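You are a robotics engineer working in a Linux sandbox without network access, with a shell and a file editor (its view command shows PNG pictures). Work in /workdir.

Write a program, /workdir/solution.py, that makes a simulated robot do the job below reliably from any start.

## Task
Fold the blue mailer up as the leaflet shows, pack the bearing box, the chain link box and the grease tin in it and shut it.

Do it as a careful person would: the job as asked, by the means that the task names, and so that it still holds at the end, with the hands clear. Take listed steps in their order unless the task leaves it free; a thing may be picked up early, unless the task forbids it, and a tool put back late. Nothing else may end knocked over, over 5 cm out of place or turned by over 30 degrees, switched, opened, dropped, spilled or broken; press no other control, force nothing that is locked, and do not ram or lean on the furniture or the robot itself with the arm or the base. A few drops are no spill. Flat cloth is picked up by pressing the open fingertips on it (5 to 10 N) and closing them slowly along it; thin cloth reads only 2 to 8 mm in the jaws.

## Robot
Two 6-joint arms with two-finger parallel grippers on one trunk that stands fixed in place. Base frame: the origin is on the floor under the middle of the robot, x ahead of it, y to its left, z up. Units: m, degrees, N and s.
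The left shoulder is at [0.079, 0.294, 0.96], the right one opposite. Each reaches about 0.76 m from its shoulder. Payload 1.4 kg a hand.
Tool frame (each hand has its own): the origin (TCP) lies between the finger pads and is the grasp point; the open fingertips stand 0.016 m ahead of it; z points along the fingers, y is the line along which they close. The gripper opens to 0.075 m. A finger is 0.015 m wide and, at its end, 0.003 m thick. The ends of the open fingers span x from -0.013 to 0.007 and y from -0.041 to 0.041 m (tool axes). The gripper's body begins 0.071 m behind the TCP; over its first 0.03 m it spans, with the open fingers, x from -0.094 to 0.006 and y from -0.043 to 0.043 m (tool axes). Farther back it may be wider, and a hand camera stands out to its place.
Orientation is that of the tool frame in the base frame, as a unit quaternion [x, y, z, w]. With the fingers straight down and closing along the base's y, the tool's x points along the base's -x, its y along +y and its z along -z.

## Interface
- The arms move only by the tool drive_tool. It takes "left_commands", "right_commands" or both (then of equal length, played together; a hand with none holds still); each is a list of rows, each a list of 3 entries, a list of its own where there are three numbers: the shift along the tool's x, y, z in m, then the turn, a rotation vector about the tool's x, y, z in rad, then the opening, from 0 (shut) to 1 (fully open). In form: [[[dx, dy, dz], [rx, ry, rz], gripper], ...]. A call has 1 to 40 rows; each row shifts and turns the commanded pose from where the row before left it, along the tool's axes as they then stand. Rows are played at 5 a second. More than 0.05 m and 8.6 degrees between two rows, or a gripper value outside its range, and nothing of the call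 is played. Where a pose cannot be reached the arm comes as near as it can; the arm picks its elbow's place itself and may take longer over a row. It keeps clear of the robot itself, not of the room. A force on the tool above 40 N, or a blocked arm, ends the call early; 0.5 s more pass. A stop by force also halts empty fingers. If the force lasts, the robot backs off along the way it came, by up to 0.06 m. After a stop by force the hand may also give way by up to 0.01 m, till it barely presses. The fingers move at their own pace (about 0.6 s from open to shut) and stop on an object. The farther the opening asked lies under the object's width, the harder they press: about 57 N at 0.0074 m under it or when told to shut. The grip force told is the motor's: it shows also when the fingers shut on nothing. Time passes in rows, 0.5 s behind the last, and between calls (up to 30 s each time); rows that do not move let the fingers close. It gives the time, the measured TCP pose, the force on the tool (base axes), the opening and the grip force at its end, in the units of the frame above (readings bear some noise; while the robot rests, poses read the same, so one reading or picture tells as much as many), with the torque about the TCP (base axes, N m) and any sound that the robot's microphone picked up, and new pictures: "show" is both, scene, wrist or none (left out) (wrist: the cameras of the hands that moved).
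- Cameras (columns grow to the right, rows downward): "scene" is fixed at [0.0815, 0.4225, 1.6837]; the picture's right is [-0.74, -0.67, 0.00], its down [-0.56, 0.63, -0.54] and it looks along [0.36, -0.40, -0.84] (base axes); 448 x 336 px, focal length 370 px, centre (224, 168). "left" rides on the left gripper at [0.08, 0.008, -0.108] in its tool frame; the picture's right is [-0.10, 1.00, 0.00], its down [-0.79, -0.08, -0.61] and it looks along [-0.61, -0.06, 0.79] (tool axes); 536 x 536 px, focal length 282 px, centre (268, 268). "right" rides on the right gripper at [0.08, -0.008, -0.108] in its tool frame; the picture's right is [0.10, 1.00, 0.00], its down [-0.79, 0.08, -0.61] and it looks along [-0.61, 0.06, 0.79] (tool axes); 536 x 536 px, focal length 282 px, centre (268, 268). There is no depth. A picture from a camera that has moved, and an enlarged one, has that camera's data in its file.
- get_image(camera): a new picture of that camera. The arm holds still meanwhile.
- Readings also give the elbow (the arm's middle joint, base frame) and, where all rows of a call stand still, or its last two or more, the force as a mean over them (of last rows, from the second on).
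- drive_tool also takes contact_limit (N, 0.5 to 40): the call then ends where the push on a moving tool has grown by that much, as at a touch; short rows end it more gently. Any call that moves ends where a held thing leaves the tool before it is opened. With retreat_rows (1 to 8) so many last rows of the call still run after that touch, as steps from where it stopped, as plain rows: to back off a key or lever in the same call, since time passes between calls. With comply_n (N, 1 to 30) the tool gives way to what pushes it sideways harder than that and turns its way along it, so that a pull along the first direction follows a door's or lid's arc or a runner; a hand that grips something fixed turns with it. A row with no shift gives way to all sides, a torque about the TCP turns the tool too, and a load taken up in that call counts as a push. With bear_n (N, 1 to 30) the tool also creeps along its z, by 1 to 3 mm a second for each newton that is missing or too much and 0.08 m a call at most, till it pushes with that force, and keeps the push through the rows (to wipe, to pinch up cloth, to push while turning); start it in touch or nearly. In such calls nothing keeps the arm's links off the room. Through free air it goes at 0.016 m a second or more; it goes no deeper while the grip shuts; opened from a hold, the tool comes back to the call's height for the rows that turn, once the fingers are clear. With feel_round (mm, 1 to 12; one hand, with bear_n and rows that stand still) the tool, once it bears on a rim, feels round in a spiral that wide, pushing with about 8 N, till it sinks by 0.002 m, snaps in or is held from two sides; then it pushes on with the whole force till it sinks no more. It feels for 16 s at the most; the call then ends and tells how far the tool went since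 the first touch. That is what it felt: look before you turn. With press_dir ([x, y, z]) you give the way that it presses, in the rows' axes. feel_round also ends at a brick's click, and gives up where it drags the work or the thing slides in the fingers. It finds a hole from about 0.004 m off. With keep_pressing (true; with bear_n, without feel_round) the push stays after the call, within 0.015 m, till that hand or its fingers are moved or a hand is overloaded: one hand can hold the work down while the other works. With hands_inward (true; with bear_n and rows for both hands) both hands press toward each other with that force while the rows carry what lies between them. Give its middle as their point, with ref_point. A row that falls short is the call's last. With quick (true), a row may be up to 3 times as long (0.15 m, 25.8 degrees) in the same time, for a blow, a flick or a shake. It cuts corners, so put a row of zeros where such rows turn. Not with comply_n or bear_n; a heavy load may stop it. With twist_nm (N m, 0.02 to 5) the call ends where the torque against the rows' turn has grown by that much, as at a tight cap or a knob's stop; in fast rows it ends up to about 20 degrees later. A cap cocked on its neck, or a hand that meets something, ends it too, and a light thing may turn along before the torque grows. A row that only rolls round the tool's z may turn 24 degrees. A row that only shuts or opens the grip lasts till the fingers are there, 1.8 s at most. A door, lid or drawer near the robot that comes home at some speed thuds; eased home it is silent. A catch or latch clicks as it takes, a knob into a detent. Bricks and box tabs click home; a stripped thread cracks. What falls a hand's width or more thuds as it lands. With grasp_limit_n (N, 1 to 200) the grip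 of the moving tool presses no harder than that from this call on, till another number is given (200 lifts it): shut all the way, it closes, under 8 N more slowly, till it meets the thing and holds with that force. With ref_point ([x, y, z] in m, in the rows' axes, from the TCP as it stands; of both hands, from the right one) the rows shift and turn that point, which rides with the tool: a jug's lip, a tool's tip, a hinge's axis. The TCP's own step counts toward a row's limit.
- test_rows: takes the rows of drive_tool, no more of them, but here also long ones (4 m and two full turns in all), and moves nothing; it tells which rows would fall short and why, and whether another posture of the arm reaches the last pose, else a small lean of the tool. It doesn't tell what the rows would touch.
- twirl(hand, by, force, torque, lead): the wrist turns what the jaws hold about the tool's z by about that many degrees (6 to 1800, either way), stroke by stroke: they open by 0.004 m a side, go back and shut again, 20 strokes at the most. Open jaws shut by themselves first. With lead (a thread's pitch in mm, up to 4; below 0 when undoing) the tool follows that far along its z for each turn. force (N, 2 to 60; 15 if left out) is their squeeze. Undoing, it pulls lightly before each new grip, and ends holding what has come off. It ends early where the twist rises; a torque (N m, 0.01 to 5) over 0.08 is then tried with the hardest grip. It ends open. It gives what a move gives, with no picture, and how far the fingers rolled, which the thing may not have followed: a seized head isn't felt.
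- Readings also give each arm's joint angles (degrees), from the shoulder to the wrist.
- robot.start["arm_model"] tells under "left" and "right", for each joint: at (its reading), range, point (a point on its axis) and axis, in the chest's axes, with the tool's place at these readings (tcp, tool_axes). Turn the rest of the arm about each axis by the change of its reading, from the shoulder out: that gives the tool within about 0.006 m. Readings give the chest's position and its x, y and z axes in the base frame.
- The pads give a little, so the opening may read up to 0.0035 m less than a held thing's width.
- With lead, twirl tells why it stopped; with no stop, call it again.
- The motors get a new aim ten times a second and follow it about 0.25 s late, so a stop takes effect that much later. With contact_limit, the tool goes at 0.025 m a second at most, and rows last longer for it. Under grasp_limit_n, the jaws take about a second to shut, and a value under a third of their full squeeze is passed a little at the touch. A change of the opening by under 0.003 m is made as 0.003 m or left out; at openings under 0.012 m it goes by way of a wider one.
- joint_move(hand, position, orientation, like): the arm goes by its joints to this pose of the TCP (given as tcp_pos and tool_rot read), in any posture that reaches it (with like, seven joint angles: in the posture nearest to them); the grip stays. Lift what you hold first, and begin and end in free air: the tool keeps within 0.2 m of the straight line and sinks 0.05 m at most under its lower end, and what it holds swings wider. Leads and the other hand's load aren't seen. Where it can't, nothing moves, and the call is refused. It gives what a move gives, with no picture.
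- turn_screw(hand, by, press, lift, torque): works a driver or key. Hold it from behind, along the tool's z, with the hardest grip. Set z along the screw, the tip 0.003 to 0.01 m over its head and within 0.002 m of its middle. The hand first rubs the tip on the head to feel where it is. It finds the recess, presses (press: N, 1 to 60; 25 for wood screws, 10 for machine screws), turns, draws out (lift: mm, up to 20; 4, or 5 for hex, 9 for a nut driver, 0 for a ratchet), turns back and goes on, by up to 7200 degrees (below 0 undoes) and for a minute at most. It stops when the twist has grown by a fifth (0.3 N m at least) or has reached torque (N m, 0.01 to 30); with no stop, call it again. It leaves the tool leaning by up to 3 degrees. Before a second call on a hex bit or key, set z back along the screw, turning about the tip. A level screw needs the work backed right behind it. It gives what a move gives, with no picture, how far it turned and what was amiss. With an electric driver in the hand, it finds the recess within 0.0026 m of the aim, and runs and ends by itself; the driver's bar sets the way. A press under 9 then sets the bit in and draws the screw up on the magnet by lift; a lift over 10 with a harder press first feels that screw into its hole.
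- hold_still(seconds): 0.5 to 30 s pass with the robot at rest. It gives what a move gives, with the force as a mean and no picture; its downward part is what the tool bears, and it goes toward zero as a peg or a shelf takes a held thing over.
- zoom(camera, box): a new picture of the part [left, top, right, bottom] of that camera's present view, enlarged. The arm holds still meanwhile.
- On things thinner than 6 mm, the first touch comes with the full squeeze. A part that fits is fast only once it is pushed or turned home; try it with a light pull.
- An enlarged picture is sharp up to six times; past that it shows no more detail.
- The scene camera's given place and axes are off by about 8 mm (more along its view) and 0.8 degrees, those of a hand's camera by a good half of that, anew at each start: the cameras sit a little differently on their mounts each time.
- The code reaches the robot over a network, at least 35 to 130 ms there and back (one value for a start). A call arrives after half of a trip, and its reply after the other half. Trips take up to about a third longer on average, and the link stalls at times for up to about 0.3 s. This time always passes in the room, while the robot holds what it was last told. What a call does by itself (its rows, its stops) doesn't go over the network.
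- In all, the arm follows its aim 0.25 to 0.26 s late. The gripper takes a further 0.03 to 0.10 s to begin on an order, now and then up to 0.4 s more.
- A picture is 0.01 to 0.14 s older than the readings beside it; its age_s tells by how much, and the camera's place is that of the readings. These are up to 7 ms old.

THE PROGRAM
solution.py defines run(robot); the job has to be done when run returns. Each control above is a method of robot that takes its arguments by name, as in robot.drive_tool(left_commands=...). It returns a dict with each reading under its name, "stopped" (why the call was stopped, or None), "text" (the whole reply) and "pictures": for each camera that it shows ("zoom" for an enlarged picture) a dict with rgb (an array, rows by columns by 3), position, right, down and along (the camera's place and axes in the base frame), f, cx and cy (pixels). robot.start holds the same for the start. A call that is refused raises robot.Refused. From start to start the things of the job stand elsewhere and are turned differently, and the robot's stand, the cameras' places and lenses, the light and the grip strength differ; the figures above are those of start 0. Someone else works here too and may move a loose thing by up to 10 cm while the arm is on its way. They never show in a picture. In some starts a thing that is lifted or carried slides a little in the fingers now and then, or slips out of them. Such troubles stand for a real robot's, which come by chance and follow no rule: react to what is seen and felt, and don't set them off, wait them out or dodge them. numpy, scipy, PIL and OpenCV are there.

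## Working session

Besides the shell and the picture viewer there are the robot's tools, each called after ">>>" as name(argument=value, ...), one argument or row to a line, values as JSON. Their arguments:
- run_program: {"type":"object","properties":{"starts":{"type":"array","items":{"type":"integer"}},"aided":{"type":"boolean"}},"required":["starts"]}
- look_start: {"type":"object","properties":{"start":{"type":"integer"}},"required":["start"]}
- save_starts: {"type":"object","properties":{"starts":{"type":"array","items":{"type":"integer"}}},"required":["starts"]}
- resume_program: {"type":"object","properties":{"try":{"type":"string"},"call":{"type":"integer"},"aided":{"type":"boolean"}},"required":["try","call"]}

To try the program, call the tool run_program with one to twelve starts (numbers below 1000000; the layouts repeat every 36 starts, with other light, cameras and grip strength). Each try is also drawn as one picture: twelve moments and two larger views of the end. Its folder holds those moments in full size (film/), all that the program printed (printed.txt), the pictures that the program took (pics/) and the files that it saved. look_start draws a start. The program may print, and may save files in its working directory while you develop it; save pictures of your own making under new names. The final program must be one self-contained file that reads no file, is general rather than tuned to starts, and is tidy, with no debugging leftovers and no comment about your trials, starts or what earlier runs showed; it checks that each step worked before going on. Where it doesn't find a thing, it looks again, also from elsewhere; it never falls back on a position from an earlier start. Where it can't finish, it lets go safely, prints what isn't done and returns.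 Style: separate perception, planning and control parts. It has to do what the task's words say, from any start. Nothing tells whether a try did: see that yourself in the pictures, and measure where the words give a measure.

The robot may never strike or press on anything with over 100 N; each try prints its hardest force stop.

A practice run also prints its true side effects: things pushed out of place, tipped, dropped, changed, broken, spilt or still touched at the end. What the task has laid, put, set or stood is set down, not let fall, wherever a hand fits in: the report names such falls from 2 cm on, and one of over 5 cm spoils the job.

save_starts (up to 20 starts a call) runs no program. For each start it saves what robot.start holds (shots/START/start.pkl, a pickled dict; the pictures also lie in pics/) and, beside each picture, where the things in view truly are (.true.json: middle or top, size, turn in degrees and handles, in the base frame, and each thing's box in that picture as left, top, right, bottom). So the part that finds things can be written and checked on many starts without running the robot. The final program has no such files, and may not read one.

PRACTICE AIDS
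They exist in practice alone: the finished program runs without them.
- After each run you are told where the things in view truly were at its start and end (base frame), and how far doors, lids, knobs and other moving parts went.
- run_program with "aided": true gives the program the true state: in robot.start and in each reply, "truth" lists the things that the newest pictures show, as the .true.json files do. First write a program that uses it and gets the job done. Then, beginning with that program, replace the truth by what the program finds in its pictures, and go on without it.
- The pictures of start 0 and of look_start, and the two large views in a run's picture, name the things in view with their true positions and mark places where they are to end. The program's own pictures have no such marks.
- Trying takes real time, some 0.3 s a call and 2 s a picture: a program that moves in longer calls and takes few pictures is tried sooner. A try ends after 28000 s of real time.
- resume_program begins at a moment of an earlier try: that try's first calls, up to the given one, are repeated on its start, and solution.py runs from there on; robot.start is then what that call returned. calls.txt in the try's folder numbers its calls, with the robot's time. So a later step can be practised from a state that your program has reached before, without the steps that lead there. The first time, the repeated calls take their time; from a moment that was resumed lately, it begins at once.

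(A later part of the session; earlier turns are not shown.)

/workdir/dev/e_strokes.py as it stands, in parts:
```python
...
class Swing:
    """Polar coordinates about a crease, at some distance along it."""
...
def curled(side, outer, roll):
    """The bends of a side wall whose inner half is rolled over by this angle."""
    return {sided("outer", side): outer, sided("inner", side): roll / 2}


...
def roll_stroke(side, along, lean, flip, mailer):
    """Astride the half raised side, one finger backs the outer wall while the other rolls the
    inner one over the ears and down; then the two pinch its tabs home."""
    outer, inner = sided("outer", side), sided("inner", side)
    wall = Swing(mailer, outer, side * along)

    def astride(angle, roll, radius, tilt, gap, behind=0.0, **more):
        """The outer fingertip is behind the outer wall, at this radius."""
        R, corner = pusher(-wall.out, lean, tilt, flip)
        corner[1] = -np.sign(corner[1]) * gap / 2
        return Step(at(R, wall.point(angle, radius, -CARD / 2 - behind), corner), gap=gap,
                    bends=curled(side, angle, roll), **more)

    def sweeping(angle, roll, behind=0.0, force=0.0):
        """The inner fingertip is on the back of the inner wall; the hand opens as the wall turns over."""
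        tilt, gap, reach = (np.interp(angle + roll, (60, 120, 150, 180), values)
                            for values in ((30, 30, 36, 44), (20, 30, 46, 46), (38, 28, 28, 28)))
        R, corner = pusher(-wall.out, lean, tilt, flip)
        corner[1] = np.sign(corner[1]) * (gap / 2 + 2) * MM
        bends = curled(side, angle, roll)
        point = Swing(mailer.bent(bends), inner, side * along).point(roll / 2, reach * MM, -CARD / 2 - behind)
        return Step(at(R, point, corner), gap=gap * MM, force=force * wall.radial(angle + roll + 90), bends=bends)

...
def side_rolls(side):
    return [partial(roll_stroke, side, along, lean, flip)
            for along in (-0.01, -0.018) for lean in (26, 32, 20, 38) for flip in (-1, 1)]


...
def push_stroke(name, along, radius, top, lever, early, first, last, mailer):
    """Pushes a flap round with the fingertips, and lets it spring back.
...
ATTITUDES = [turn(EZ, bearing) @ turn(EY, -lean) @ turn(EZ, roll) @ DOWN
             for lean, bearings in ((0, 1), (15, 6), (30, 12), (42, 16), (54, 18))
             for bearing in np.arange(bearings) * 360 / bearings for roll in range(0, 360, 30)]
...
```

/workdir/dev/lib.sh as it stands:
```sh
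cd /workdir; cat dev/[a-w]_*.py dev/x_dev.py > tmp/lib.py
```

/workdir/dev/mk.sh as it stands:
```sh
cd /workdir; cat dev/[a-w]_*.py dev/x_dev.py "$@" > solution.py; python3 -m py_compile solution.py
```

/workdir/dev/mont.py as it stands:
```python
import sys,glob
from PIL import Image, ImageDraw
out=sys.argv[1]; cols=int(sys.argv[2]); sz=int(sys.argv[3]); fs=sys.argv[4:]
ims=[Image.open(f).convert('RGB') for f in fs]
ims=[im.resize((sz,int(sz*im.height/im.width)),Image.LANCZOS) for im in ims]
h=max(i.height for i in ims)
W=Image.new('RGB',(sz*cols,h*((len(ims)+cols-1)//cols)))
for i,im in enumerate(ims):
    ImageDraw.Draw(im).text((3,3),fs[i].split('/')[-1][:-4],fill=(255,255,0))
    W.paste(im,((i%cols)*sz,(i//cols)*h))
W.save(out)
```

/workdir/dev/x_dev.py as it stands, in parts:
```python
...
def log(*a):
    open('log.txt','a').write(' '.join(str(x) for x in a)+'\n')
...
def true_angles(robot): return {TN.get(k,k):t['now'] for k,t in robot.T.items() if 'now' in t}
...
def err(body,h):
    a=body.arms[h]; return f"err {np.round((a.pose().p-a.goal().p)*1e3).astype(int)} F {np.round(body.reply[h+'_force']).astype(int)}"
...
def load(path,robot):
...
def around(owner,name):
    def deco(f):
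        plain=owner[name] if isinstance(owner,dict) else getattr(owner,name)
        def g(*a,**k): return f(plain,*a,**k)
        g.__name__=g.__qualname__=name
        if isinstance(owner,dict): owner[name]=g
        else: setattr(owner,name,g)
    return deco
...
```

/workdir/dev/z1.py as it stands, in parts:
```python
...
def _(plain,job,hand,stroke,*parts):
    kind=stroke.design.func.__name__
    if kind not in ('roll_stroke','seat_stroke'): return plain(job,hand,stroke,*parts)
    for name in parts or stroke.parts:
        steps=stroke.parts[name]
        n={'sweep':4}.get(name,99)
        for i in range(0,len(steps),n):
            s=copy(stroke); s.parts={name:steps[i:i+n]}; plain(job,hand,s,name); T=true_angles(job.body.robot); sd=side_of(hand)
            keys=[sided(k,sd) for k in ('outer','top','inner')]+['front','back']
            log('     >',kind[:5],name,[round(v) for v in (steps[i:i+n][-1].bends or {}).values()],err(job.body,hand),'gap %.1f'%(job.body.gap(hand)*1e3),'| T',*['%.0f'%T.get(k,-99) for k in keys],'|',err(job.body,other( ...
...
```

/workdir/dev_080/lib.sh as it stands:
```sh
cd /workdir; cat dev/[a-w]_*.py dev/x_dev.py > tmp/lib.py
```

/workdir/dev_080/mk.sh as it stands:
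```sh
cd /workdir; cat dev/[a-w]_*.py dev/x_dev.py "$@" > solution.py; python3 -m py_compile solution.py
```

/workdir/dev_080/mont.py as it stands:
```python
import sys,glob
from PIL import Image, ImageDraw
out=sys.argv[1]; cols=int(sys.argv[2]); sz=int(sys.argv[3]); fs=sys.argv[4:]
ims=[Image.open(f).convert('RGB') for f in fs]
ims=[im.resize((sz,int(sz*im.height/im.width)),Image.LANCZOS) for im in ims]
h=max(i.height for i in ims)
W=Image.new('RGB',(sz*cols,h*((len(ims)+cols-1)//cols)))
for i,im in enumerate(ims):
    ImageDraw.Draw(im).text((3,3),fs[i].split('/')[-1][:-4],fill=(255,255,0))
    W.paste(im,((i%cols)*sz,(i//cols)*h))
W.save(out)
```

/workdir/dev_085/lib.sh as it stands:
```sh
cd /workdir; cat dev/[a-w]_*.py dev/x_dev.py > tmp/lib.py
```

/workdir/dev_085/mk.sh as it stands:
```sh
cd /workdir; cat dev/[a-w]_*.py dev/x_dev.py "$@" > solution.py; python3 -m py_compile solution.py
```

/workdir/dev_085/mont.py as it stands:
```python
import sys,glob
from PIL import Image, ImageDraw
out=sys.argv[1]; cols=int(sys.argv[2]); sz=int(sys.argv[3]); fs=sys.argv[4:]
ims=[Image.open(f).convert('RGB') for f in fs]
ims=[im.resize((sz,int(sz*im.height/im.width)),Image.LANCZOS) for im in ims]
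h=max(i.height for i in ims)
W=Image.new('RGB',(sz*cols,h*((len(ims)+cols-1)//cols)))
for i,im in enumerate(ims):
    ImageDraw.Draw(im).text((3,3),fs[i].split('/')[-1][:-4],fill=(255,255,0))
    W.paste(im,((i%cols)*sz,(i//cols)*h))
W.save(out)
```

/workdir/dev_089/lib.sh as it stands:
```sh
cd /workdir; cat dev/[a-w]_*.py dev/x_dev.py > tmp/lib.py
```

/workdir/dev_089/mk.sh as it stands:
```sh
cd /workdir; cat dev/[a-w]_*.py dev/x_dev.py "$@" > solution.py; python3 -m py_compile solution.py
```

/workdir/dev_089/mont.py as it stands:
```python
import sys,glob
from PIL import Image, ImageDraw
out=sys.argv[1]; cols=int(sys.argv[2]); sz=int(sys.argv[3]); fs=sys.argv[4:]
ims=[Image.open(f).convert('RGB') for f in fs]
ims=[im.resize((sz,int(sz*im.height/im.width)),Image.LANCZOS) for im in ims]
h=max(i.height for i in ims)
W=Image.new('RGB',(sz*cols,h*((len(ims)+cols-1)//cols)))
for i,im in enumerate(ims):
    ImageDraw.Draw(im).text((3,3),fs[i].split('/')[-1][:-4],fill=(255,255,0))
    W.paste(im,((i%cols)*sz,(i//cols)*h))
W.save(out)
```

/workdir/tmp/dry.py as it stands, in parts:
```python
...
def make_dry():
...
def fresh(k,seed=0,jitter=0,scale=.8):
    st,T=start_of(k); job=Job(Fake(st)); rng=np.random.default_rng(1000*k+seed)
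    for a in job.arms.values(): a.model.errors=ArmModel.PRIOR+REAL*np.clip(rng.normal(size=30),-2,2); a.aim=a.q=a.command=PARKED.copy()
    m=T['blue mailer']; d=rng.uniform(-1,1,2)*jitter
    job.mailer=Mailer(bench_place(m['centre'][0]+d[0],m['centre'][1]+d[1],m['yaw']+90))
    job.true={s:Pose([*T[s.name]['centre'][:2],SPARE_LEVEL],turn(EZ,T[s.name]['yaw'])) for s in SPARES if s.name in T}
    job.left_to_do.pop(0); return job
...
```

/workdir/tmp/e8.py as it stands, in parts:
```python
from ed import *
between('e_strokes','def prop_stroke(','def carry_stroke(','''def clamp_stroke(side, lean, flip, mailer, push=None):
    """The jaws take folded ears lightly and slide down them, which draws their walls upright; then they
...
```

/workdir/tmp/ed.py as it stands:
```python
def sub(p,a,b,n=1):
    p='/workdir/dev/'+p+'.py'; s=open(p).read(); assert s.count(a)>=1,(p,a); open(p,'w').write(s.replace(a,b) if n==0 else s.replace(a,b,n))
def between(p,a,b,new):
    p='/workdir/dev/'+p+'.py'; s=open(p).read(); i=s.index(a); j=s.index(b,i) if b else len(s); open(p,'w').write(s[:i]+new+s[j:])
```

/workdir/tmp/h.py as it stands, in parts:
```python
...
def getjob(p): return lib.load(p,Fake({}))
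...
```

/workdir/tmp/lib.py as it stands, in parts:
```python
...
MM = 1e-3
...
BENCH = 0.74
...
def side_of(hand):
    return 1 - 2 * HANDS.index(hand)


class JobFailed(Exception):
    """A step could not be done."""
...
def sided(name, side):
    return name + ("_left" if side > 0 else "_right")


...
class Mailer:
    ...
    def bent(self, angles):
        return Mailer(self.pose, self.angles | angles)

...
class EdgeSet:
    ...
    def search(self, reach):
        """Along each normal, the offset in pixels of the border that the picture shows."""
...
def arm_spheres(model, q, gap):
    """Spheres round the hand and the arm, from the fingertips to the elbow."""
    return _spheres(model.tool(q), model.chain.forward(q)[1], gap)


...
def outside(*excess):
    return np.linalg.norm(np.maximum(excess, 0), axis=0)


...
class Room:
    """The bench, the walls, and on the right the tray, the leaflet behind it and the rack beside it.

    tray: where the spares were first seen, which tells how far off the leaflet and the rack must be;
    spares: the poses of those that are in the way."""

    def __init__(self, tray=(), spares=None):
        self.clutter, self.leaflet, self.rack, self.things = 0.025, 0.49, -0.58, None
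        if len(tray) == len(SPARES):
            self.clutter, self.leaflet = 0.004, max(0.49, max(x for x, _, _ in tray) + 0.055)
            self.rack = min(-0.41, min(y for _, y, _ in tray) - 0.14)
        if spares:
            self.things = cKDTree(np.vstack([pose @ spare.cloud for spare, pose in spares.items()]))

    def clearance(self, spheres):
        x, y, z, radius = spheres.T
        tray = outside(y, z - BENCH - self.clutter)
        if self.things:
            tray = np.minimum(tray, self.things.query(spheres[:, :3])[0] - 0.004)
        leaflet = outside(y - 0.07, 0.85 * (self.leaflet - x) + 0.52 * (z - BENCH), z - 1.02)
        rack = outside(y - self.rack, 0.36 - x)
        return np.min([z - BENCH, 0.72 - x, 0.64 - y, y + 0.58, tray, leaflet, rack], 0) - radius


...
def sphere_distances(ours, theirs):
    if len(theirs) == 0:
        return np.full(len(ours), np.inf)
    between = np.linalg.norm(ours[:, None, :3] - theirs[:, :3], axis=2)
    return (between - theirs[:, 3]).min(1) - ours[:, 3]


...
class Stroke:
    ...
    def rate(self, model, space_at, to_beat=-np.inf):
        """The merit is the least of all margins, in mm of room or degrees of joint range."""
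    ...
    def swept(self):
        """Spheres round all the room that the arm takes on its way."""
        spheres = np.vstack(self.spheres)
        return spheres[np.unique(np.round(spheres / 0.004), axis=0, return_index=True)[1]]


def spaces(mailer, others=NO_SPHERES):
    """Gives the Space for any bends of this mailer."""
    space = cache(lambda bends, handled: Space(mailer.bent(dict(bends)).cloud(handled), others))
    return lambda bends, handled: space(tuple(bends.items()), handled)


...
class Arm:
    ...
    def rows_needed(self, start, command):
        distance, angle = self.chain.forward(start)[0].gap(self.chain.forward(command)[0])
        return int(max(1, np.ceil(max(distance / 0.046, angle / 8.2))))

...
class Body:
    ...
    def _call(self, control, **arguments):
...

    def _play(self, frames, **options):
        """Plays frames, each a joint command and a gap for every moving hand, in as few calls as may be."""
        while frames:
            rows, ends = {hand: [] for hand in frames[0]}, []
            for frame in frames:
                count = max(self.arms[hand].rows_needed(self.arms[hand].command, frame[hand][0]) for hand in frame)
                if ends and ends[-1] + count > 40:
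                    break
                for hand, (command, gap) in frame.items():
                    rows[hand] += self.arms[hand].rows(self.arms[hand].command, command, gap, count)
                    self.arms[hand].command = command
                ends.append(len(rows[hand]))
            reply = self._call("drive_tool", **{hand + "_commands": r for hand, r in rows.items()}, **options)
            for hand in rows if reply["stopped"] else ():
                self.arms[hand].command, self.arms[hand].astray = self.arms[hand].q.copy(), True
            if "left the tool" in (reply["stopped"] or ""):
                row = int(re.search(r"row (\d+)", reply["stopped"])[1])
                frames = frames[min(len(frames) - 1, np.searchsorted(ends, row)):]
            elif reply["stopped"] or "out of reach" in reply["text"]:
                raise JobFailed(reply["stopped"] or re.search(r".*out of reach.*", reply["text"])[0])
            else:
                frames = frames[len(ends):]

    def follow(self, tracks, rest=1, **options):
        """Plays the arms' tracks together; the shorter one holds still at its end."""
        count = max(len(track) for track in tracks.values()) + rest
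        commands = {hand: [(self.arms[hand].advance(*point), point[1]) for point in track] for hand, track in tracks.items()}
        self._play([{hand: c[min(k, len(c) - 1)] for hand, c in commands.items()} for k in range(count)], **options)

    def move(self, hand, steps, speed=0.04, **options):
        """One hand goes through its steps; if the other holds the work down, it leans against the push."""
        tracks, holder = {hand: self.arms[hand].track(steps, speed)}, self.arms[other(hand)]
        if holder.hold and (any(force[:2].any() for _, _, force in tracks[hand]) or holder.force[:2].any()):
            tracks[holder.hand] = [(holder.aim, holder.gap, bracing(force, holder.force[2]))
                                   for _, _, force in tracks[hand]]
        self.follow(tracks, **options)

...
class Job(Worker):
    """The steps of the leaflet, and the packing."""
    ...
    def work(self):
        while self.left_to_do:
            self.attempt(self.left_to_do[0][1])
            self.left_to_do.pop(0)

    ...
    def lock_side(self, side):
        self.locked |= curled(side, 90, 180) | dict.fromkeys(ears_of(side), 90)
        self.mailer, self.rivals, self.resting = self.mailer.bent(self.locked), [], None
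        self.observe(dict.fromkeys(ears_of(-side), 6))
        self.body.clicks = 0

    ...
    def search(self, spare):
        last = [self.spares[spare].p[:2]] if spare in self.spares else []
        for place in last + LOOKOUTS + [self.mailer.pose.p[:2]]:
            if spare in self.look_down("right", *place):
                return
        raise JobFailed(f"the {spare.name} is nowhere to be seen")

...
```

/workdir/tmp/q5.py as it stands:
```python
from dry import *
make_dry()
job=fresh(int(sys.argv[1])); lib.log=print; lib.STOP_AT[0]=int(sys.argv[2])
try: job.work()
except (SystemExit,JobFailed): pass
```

View /workdir/tmp/m.png

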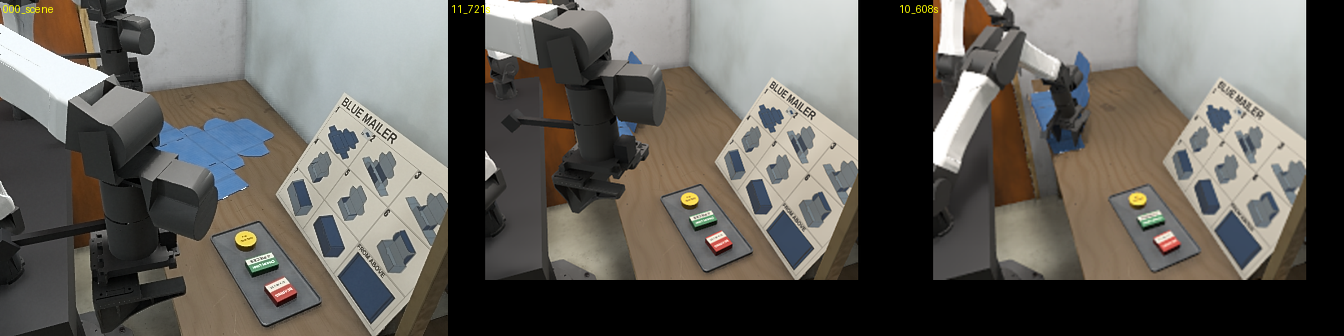

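```bash
cd /workdir && python3 - <<'E'
import json,numpy as np
c=json.load(open('shots/15/pics/000_scene.json')); print({k:v for k,v in c.items()})
def ray(u,v): return np.array(c['along'])+np.array(c['right'])*(u-c['cx'])/c['f']+np.array(c['down'])*(v-c['cy'])/c['f']
p=np.array(c['position'])
for u,v,z in ((247,80,.74),(160,88,.74),(100,218,0),(120,205,0),(70,230,0)):
    r=ray(u,v); print(u,v,(p+r*(z-p[2])/r[2]).round(3))
E
python3 dev/mont.py tmp/m.png 3 500 shots/15/pics/000_left.png runs/085_start15/film/09_*.png runs/085_start15/film/02_*.png; cd tmp; cat > w2.py <<'E'
from dry import *
job=getjob('085_start15/s04'); arm=job.arms['left']; m=arm.model
import re
t=open('/workdir/runs/085_start15/log.txt').read()
R=[R for R in ATTITUDES if np.allclose(np.round(R[:,2],1),[.3,-.6,-.7])]
for r in R:
    s=push_stroke('ear_front_left',.012,.044,140,.03,.004,r,r,job.mailer); s.rate(m,spaces(job.mailer))
    if s.merit>8:
        S=s.swept(); i=np.argmax(S[:,1]+S[:,3]); print(round(s.merit),S[i],np.degrees(s.postures[0]).round(), S[np.argsort(-S[:,1]-S[:,3])[[5,20,50]]])
E
python3 w2.py
```

```text
{'position': [0.2736, -0.8586, 1.3935], 'right': [0.9503, -0.3113, 0.0], 'down': [-0.1768, -0.5395, -0.8232], 'along': [0.2563, 0.7823, -0.5677], 'f': 403.1, 'cx': 224.0, 'cy': 168.0, 'age_s': 0.096}
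247 80 [0.862 0.628 0.74 ]
160 88 [0.501 0.659 0.74 ]
100 218 [0.153 0.829 0.   ]
120 205 [0.263 0.903 0.   ]
70 230 [0.005 0.784 0.   ]
13 [0.2362 0.5812 0.895  0.052 ] [-58.  35. 121.  48.  56.  23.] [[0.2879 0.5655 0.9937 0.054 ]
 [0.2707 0.5437 0.9436 0.054 ]
 [0.2563 0.5203 0.9959 0.054 ]]
```

View /workdir/tmp/m.png

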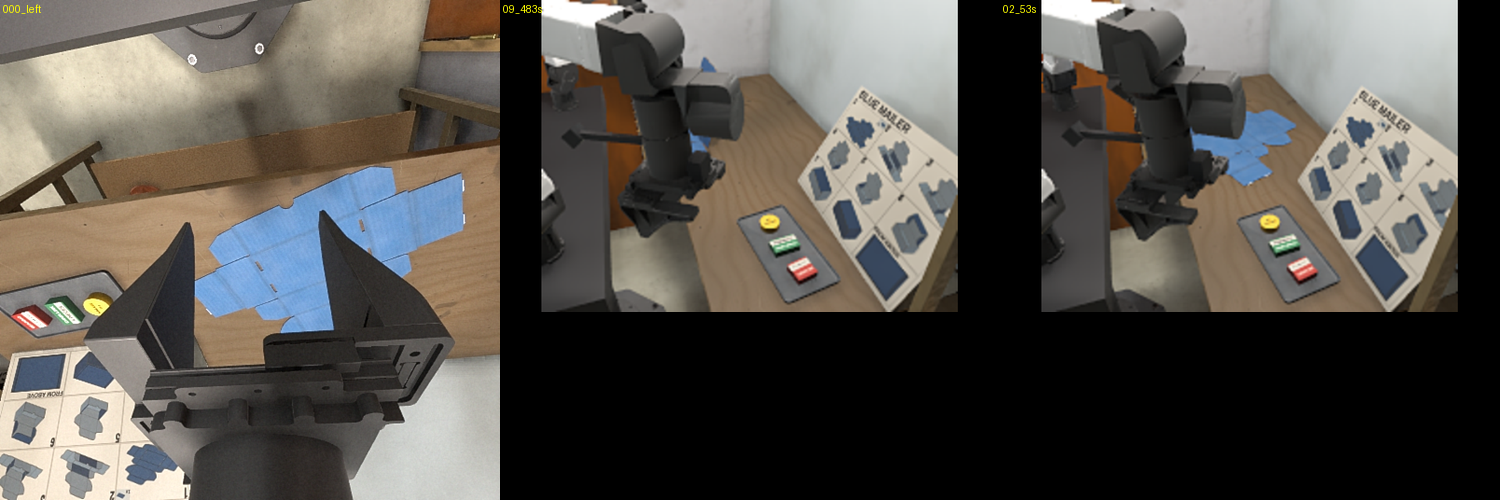

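```bash
cd /workdir && python3 - <<'E'
import json,numpy as np,cv2
ims=[]
for k in range(36):
    c=json.load(open(f'shots/{k}/pics/000_scene.json')); p=np.array([0.2,0.66,0.95])-c['position']
    z=p@c['along']; u=c['cx']+c['f']*(p@c['right'])/z; v=c['cy']+c['f']*(p@c['down'])/z
    if z>0 and 20<u<430 and -10<v<320:
        print(k,round(u),round(v),c['position']); im=cv2.imread(f'shots/{k}/pics/000_scene.png'); cv2.circle(im,(int(u),int(v)),3,(0,0,255),-1); cv2.putText(im,str(k),(400,20),0,.6,(0,255,255),2); ims.append(im)
ims=ims[:9]; ims+=[ims[0]*0]*(-len(ims)%3)
cv2.imwrite('tmp/m.png',np.vstack([np.hstack(ims[i:i+3]) for i in range(0,len(ims),3)]))
E
```

```text
1 93 58 [-0.1993, -0.9631, 2.1774]
2 56 4 [0.2636, -0.627, 1.5974]
3 98 114 [-0.3093, -1.4469, 1.4926]
11 36 112 [-0.0355, -0.7372, 1.0715]
12 121 140 [-0.2664, -1.496, 1.1806]
13 125 102 [-0.3819, -1.4802, 2.2928]
14 54 100 [0.0983, -0.8814, 1.049]
15 70 43 [0.2736, -0.8586, 1.3935]
18 98 124 [-0.884, -1.2492, 2.1129]
19 84 99 [0.0159, -0.8824, 1.1139]
22 126 82 [0.0999, -1.1441, 1.223]
23 93 111 [0.0372, -1.0595, 1.13]
24 49 39 [0.0507, -0.6724, 1.367]
26 74 81 [0.0084, -1.0374, 1.2925]
27 23 86 [0.0823, -0.7765, 1.1024]
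28 56 39 [0.1265, -0.5309, 1.619]
29 33 46 [-0.0072, -0.8961, 1.6241]
30 99 131 [-0.9296, -1.247, 2.0629]
33 46 99 [-0.0728, -0.831, 1.1267]
35 69 71 [-0.1621, -1.3119, 1.7835]
```

View /workdir/tmp/m.png

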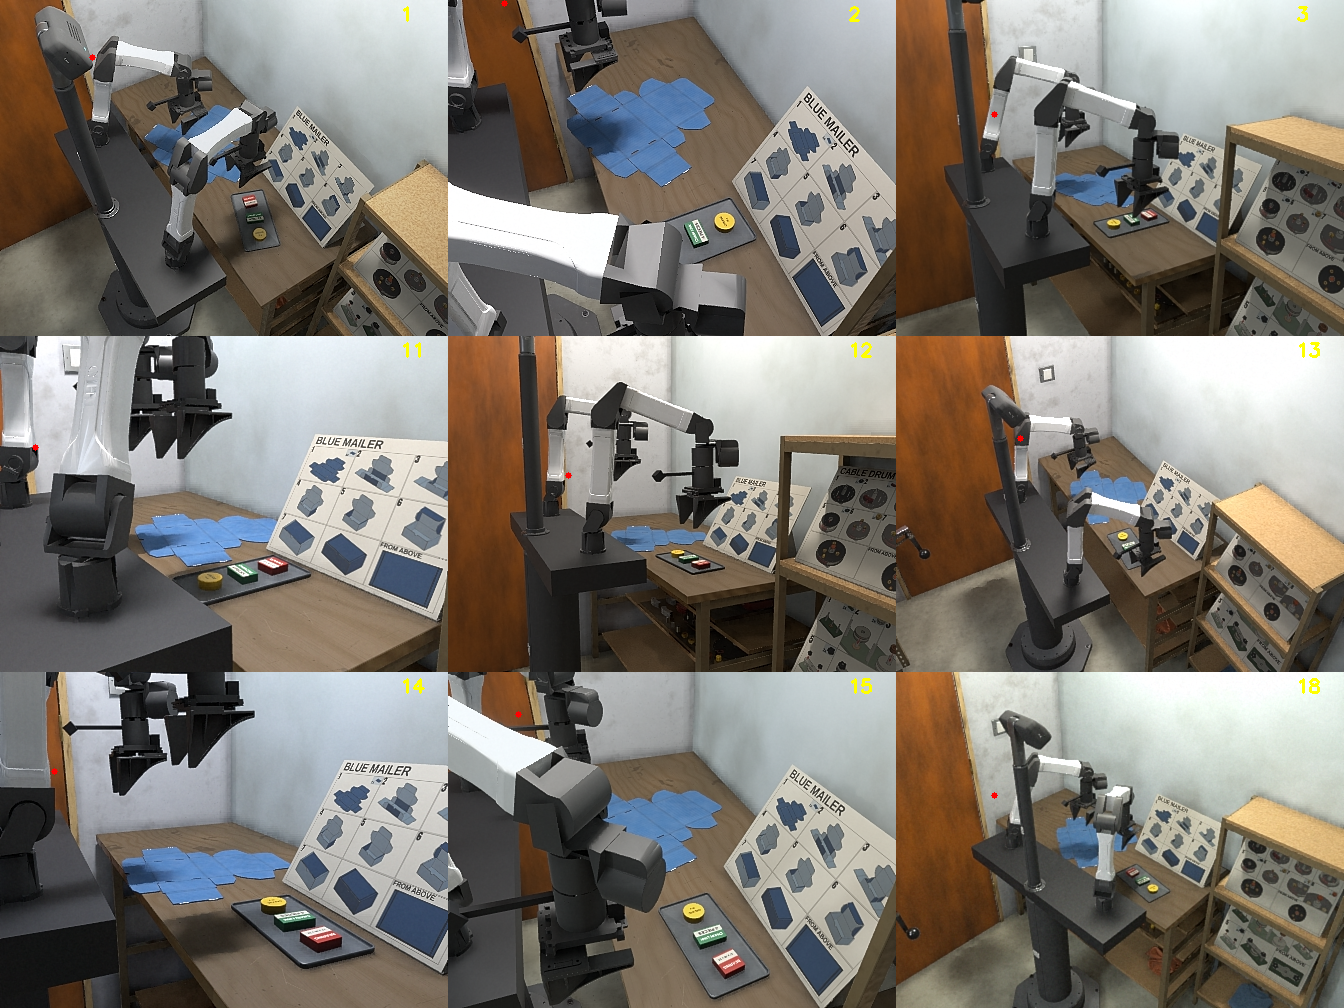

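```bash
cd /workdir && python3 - <<'E'
import json,numpy as np
for k,pts in {1:((205,55),(112,92)),2:((245,17),(124,38)),3:((219,147),),13:((236,101),(144,127)),14:((235,145),(97,156)),15:((247,80),(125,90)),18:((201,115),(137,125))}.items():
    c=json.load(open(f'shots/{k}/pics/000_scene.json')); p=np.array(c['position']); o=[]
    for u,v in pts:
        r=np.array(c['along'])+np.array(c['right'])*(u-c['cx'])/c['f']+np.array(c['down'])*(v-c['cy'])/c['f']; o.append((p+r*(.74-p[2])/r[2]).round(2)[:2])
    print(k,o)
E
cd tmp; cat > q6.py <<'E'
from dry import *
make_dry(); lib.log=lambda *a:None
job=fresh(int(sys.argv[1])); best={}
@around(Arm,'advance')
def _(plain,arm,aim,*a):
    if arm.hand=='left':
        S=arm_spheres(arm.model,aim,arm.gap); i=np.argmax(S[:,1]+S[:,3]); k=job.left_to_do[0][0] if job.left_to_do else 'end'
        best[k]=max(best.get(k,(0,)),(round(S[i,1]+S[i,3],3),round(S[i,0],2),round(S[i,2],2)))
    return plain(arm,aim,*a)
try: job.work()
except JobFailed as e: print('FAIL',e)
print({k:tuple(map(float,v)) for k,v in best.items() if v[0]>.55})
E
cd ..; sh dev/lib.sh; cd tmp; (python3 q6.py 15 & python3 q6.py 3; wait)
```

```text
1 [array([0.74, 0.65]), array([0.24, 0.66])]
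2 [array([0.82, 0.75]), array([0.38, 0.76])]
3 [array([0.76, 0.51])]
13 [array([0.91, 0.66]), array([0.3 , 0.68])]
14 [array([0.89, 0.71]), array([0.33, 0.71])]
15 [array([0.86, 0.63]), array([0.36, 0.68])]
18 [array([0.9 , 0.63]), array([0.55, 0.82])]
{'raise the back wall': (0.632, 0.35, 0.87), 'raise the front wall': (0.621, 0.35, 0.89), 'fold in the left back ear': (0.613, 0.48, 0.94), 'fold in the left front ear': (0.579, 0.37, 0.94), 'fold in the right back ear': (0.557, 0.36, 0.97), 'raise the right side wall': (0.556, 0.47, 1.07), 'roll in the left side wall': (0.61, 0.4, 0.99)}
{'raise the back wall': (0.635, 0.35, 0.87), 'raise the front wall': (0.628, 0.45, 0.97), 'fold in the left back ear': (0.619, 0.48, 0.93), 'fold in the left front ear': (0.596, 0.36, 0.93), 'fold in the right back ear': (0.564, 0.35, 0.98), 'raise the left side wall': (0.553, 0.47, 1.0), 'raise the right side wall': (0.563, 0.47, 1.06), 'roll in the left side wall': (0.616, 0.4, 1.01)}
```

```bash
cd /workdir && python3 - <<'E'
import sys; sys.path.insert(0,'tmp')
from ed import *
between('f_ctl','    def _play(','    def follow(','''    def _play(self, frames, **options):
        """Plays frames, each a joint command and a gap for every moving hand, in as few calls as may be."""
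        stops = 0
        while frames:
            rows, ends = {hand: [] for hand in frames[0]}, []
            for frame in frames:
                count = max(self.arms[hand].rows_needed(self.arms[hand].command, frame[hand][0]) for hand in frame)
                if ends and ends[-1] + count > 40:
                    break
                for hand, (command, gap) in frame.items():
                    rows[hand] += self.arms[hand].rows(self.arms[hand].command, command, gap, count)
                    self.arms[hand].command = command
                ends.append(len(rows[hand]))
            reply = self._call("drive_tool", **{hand + "_commands": r for hand, r in rows.items()}, **options)
            if reply["stopped"]:
                stops += 1
                row, holds = self._after_stop(reply["stopped"], stops)
                frames = [holds | frame for frame in frames[min(len(frames) - 1, np.searchsorted(ends, row)):]]
            elif "out of reach" in reply["text"]:
                raise JobFailed(re.search(r".*out of reach.*", reply["text"])[0])
            else:
                frames = frames[len(ends):]

    def _after_stop(self, reason, count):
        """A stop leaves both arms slack. Work goes on if card has only left the fingers, or if the hand that holds
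        the mailer was jolted, once and not by the other arm; this gives the row, and the holding hand's command."""
        holds = {hand: (arm.command, arm.gap) for hand, arm in self.arms.items() if arm.hold}
        for arm in self.arms.values():
            arm.command, arm.astray = arm.q.copy(), True
        where = re.search(r"row (\\d+) \\((\\w+) hand", reason)
        apart = sphere_distances(*(arm_spheres(arm.model, arm.q, arm.gap) for arm in self.arms.values())).min() > 0.015
        if where and (count < 4 and "left the tool" in reason or count < 2 and "force" in reason and where[2] in holds and apart):
            return int(where[1]), holds
        raise JobFailed(reason)

''')
sub('e_plan','''        return np.min([z - BENCH, 0.72 - x, 0.64 - y, y + 0.58, tray, leaflet, rack], 0) - radius''','''        door = outside(x - 0.28, 0.6 - y)
        return np.min([z - BENCH, 0.72 - x, 0.64 - y, y + 0.58, tray, leaflet, rack, door], 0) - radius''')
sub('e_plan','"""The bench, the walls, and on the right','"""The bench, the walls, a door frame on the left, and on the right')
sub('e_strokes','''    wall = Swing(mailer, outer, side * along)

    def astride(''','''    wall, drawn = Swing(mailer, outer, side * along), {"back": 88.5}

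    def astride(''')
sub('e_strokes','bends=curled(side, angle, roll), **more)','bends=curled(side, angle, roll) | drawn, **more)')
sub('e_strokes','''        bends = curled(side, angle, roll)
        point = Swing(mailer.bent(bends), inner, side * along)''','''        bends = curled(side, angle, roll) | drawn
        point = Swing(mailer.bent(bends), inner, side * along)''')
sub('e_strokes','''    return [partial(roll_stroke, side, along, lean, flip)
            for along in (-0.01, -0.018) for lean in (26, 32, 20, 38) for flip in (-1, 1)]''','''    ways = (18, 23), (22, 20), (14, 26), (18, 26), (10, 32), (14, 30), (18, 20), (10, 26), (22, 16), (10, 38)
    return [partial(roll_stroke, side, -ahead * MM, lean, flip) for flip in (-1, 1) for ahead, lean in ways]''')
sub('g_job','''        self.mailer, self.rivals, self.resting = self.mailer.bent(self.locked), [], None
''','''        self.mailer, self.rivals, self.resting = self.mailer.bent({"front": 88, "back": 88} | self.locked), [], None
''')
sub('../dev/z1','kind=stroke.design.func.__name__','kind=stroke.design and stroke.design.func.__name__')
E
cat dev/e_ulid.py dev/g_llid.py dev/w_*.py 2>/dev/null; sh dev/lib.sh; cd tmp; (python3 q5.py 15 16 > /tmp/o15 & python3 q5.py 3 16 > /tmp/o3; wait); grep -h "roll\|STAGE s\(09\|1[0-5]\)\|FAIL\|clasp\|ear_front_left" /tmp/o15 /tmp/o3 | cut -c1-120
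```

```text
LID_PLACE, TUCK_PLACE = bench_place(0.398, 0.11, 0), bench_place(0.385, 0.12, -21)
TUCK_CREASE = PANELS["tuck"].hinge[0]


def through(points, pace):
    """Pairs of angles along straight lines through these points."""
    return [np.array(a) + k * np.subtract(b, a) for a, b in zip(points, points[1:])
            for k in np.linspace(0, 1, 2 + int(np.abs(np.subtract(b, a)).max() / pace))[1:]]


def tuck_bend_stroke(along, slant, flip, top, back, mailer):
    """Pinches the tuck flap from above and turns it over, while the lid leans back by so much."""
    now, lid = mailer.angles["tuck"], mailer.angles["lid"]
    grip = at(tool_axes(turn(EZ, -slant) @ -EX, flip * EY), [TUCK_CREASE + 0.024, along, -CARD / 2])

    def held(angle, **more):
        bends = {"tuck": angle, "lid": lid - back * np.clip((angle - 60) / (top - 60), 0, 1)}
        return Step(mailer.bent(bends).panels["tuck"] @ grip, bends=bends, **more)

    start, last = held(now), held(rest_angle(top))
    out = Pose(-(0.016 + 0.033 / np.cos(np.radians(slant))) * EZ)
    return Stroke(
        handled=("tuck",),
        approach=[Step(start.pose @ out @ Pose(-0.01 * EZ), gap=0.03), Step(start.pose @ out)],
        grasp=[start] + [Step(start.pose, gap=0.0)] * 6,
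        work=[held(angle) for angle in np.linspace(now, top, 12)[1:]] + [held(top)],
        back=[held(angle) for angle in np.linspace(top, last.bends["tuck"], 6)[1:]],
        release=[Step(last.pose, gap=0.03)] * 3,
        leave=[Step(last.pose @ out, bends=last.bends)])


def tuck_bend_designs():
    return [partial(tuck_bend_stroke, along, slant, flip, top, back)
            for top, back in ((120, 22), (112, 28)) for slant in (36, 44, 28)
            for along in (0.0, -0.02, 0.02) for flip in (-1, 1)]


def astride_lid(mailer, opening, angle, lean, tilt, flip):
    """The bends for this opening and angle of the tuck flap, and for jaws astride the crease
    between the two: their orientation, their lower corner, and the way from the near finger to the far one."""
    R, corner = pusher(mailer.pose.R[:, 0], lean, tilt, flip)
    bends = {"lid": 180 - mailer.angles["back"] - opening, "tuck": angle}
    return bends, R, corner * [1, 0, 1], R[:, 1] * np.sign(corner[1])


def tuck_in_stroke(along, lean, flip, mailer):
    """The near fingertip, on the tuck flap, lowers the lid and pushes the flap in over the
    front wall; the far one, on the lid, then sends it down behind that wall."""
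    def step(opening, angle, radius, tilt, down=0.0, behind=0.0, **more):
        bends, R, corner, across = astride_lid(mailer, opening, angle, lean, tilt, flip)
        shape = mailer.bent(bends)
        lid, point = shape.panels["lid"], shape.panels["tuck"] @ [TUCK_CREASE + radius, along, -CARD - behind]
        depth = (point - lid @ [TUCK_CREASE, along, -CARD]) @ lid.R[:, 2]
        gap = np.clip(depth / max(-across @ lid.R[:, 2], 0.1), 0.02, 0.068)
        levers = [np.cross(axis, point - hinge) for hinge, axis in map(shape.crease, bends)]
        force = np.linalg.pinv(levers) @ [spring_moment(name, bends[name], mailer.angles[name]) for name in bends]
        return Step(at(R, point + across * gap / 2, corner), gap=gap, bends=bends,
                    force=force * (behind == 0) - down * EZ, **more)

    now, opening = mailer.angles["tuck"], mailer.opening()
    bent, start = max(now + 14, 76), step(opening, now, 0.038, 0, behind=0.012)
    lowered, over, inside = (42, bent, 0.038, 0, 0), (37, 119, 0.03, 26, 0), (17, 110, 0.022, 28, 3)
    return Stroke(
        handled=("lid", "tuck"),
        approach=[Step(start.pose.shifted(0.015 * EZ), gap=start.gap), start],
        work=[step(opening, now, 0.038, 0)]
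        + [step(*angles, 0.038, 0) for angles in through([(opening, now), (max(opening - 8, 42), bent), (42, bent)], 8)]
        + [step(*state, speed=0.02) for state in through([lowered, (39, 100, 0.034, 14, 0), over], 6)],
        insert=[step(*state, speed=0.02) for state in through([over, inside], 5)])


def shut_stroke(along, lean, flip, mailer):
    """The far fingertip presses the lid home, while the near one goes down outside the front wall."""
    def step(opening, tilt, force, behind=0.0, **more):
        bends, R, corner, across = astride_lid(mailer, opening, 90 + opening / 2, lean, tilt, flip)
        lid = mailer.bent(bends).panels["lid"]
        return Step(at(R, lid @ [0.202, along, -CARD - behind] - across * 0.028, corner),
                    gap=0.056, bends=bends, force=force * lid.R[:, 2], **more)

    opening = np.clip(mailer.opening(), 0, 20)
    return Stroke(
        handled=("lid", "tuck"),
        approach=[step(opening, 20, 0, 0.04), step(opening, 20, 0, 0.01)],
        work=[step(opening, 20, 3, speed=0.02)] + [step(opening * k, 14, 4, speed=0.02) for k in (0.65, 0.3, 0)]
        + [step(0, 14, force) for force in (7, 10, 13, 14, 14)],
        leave=[step(0, 14, force, behind) for force, behind in ((7, 0), (0, 0), (0, 0.01), (0, 0.1))])


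def lid_designs(stroke):
    return [partial(stroke, along, lean, flip) for along in (-0.01, -0.03, 0.01) for lean in (40, 32, 46) for flip in (-1, 1)]


def steady_stroke(side, along, lean, tilt, flip, mailer, force, push):
    """The shut fingertips press on the top of a side wall, outside the lid's way."""
    wall = Swing(mailer, sided("outer", side), side * along)
    R, corner = pusher(-wall.out, lean, tilt, flip)
    top = at(R, wall.point(90, 0.0635, 0.0025), corner * [1, 0, 1])
    return Stroke(
        handled=side_panels(side),
        approach=[Step(top @ Pose(-0.04 * EZ), gap=0.0), Step(top.shifted(0.008 * EZ))],
        press=[Step(top, speed=0.015)] + [Step(top, force=-force * k * EZ) for k in (0.25, 0.5, 0.75, 1)],
        brace=[Step(top, force=bracing(push, -force))])


def steady_holds(push):
    return [[partial(steady_stroke, 1, along, lean, tilt, flip, force=16, push=push)
             for along in (0.0, 0.015, -0.015) for tilt in (26, 32) for lean in (0, 12, 24) for flip in (-1, 1)]]



    # ---- the lid ----

    def bend_wing(self, side):
        wing, hand = sided("wing", side), HANDS[side < 0]
        for _ in range(4):
            if self.mailer.angles[wing] > 83:
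                return
            groups = [partial(steered_designs, partial(push_stroke, wing, side * along, 0.041, 168, 0.028, early))
                      for early in (0.004, 0.008) for along in (0.005, 0.015)]
            stroke = self.set_up(LID_PLACE, hand, groups, partial(front_clasps, -side, force=12))
            self.perform(hand, stroke, {"lid": 6, wing: 15})
        raise JobFailed(f"the {wing} would not bend")

    def set_up_lid(self, designs):
        return self.set_up(TUCK_PLACE, "right", [designs], steady_holds)

    def bend_tuck(self):
        for _ in range(4):
            if self.mailer.angles["tuck"] > 42:
                return
            self.perform("right", self.set_up_lid(tuck_bend_designs()), {"lid": 10, "tuck": 12})
        raise JobFailed("the tuck flap would not bend")

    def tuck_in(self):
        watch = {"lid": 12, "tuck": 12}
        stroke = self.begin("right", self.set_up_lid(lid_designs(tuck_in_stroke)), watch)
        self.play("right", stroke)
        self.rivals.append(self.mailer.bent({"lid": 54, "tuck": 60}))
        self.play("right", shut_stroke(*stroke.design.args, self.mailer), "work", "leave")
        self.observe(watch, mover="right")

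    def shut_lid(self):
        for _ in range(5):
            if self.mailer.opening() < 4:
                return
            if self.mailer.opening() < 22 and self.mailer.angles["tuck"] > 80:
                self.perform("right", self.set_up_lid(lid_designs(shut_stroke)), {"lid": 8, "tuck": 5})
            else:
                self.tuck_in()
        raise JobFailed("the lid would not stay shut")


def run(robot):
    job = Job(robot)
    try:
        job.work()
        for hand in HANDS:
            job.park(hand)
    except JobFailed as trouble:
        print(f"Stopped: {trouble}.")
        for name, _ in job.left_to_do:
            print("Not done:", name)
        with suppress(JobFailed):
            job.free_hands()
plan L lift ear_front_left ear_front_left 0.005 0.052 0 111 (40, 6)..[75 0] 0 -1 m17 
plan L lift ear_front_left ear_front_left 0.005 0.052 0 111 (40, 6)..[75 0] 0 -1 m17 
plan L push ear_front_left 0.012 0.044 166 0.03 0.004 z[ 0.1 0.2 -1 ] z[ 0.1 -0.2 -1 ] m7 
STAGE s09 roll in the right side wall #152 t535
plan R roll -1 -0.018 26 -1 m14 
STAGE s10 roll in the left side wall #184 t642
plan L roll 1 -0.022 20 -1 m11 
plan R clasp outer_right 0.01 26 -1 m15 
STAGE s11 pack the spares #197 t686
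slide [0.37 0.12] 0 clasp outer_right 0.01 26 -1 m15
STAGE s12 bend the lid's right wing #230 t822
plan L clasp front 0.05 -35 1 m18 
STAGE s13 bend the lid's left wing #238 t857
plan R clasp front -0.035 15 -1 m35 
STAGE s14 bend the tuck flap #247 t893
slide [0.385 0.12 ] -21 clasp front -0.035 15 -1 m32
STAGE s15 shut the lid #260 t936
plan L lift ear_front_left ear_front_left 0.005 0.052 0 111 (40, 6)..[75 0] 0 -1 m17 
plan L lift ear_front_left ear_front_left 0.005 0.052 0 111 (40, 6)..[75 0] 0 -1 m17 
plan L push ear_front_left 0.012 0.044 166 0.03 0.007 z[ 0.3 0 -1 ] z[ 0 0 -1.] m14 
STAGE s09 roll in the right side wall #152 t536
plan R roll -1 -0.018 23 -1 m13 
STAGE s10 roll in the left side wall #184 t642
plan L roll 1 -0.022 20 -1 m14 
plan R clasp outer_right 0.01 26 -1 m16 
STAGE s11 pack the spares #197 t686
slide [0.37 0.12] 0 clasp outer_right 0.01 26 -1 m16
STAGE s12 bend the lid's right wing #232 t827
plan L clasp front 0.05 -35 1 m18 
STAGE s13 bend the lid's left wing #239 t857
plan R clasp front -0.035 15 -1 m36 
STAGE s14 bend the tuck flap #248 t893
slide [0.385 0.12 ] -21 clasp front -0.035 15 -1 m33
STAGE s15 shut the lid #261 t935
```

```bash
cd /workdir && cat > dev/z1.py <<'E'
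@around(Worker,'play')
def _(plain,job,hand,stroke,*parts):
    kind=stroke.design.func.__name__ if stroke.design else 'shut_stroke' if 'lid' in stroke.handled else ''
    if kind not in ('roll_stroke','seat_stroke','tuck_in_stroke','shut_stroke','tuck_bend_stroke'): return plain(job,hand,stroke,*parts)
    for name in parts or stroke.parts:
        steps=stroke.parts[name]
        n=7 if (kind,name) in (('roll_stroke','sweep'),('tuck_in_stroke','work')) else 99
        for i in range(0,len(steps),n):
            s=copy(stroke); s.parts={name:steps[i:i+n]}; plain(job,hand,s,name); T=true_angles(job.body.robot); sd=side_of(hand)
            keys=[sided(k,sd) for k in ('outer','top','inner')]+['front','back'] if kind[:4] in 'rollseat' else ['lid','tuck','wing_left','wing_right','back']
            if name not in ('ease','relax','approach','release'): log('     >',kind[:6],name,[round(v) for v in (steps[i:i+n][-1].bends or {}).values()],err(job.body,hand),'| T',*['%.0f'%T.get(k,-99) for k in keys])
Job.TRIES=3
E
sh dev/mk.sh dev/z1.py
```

```text
(no output)
```

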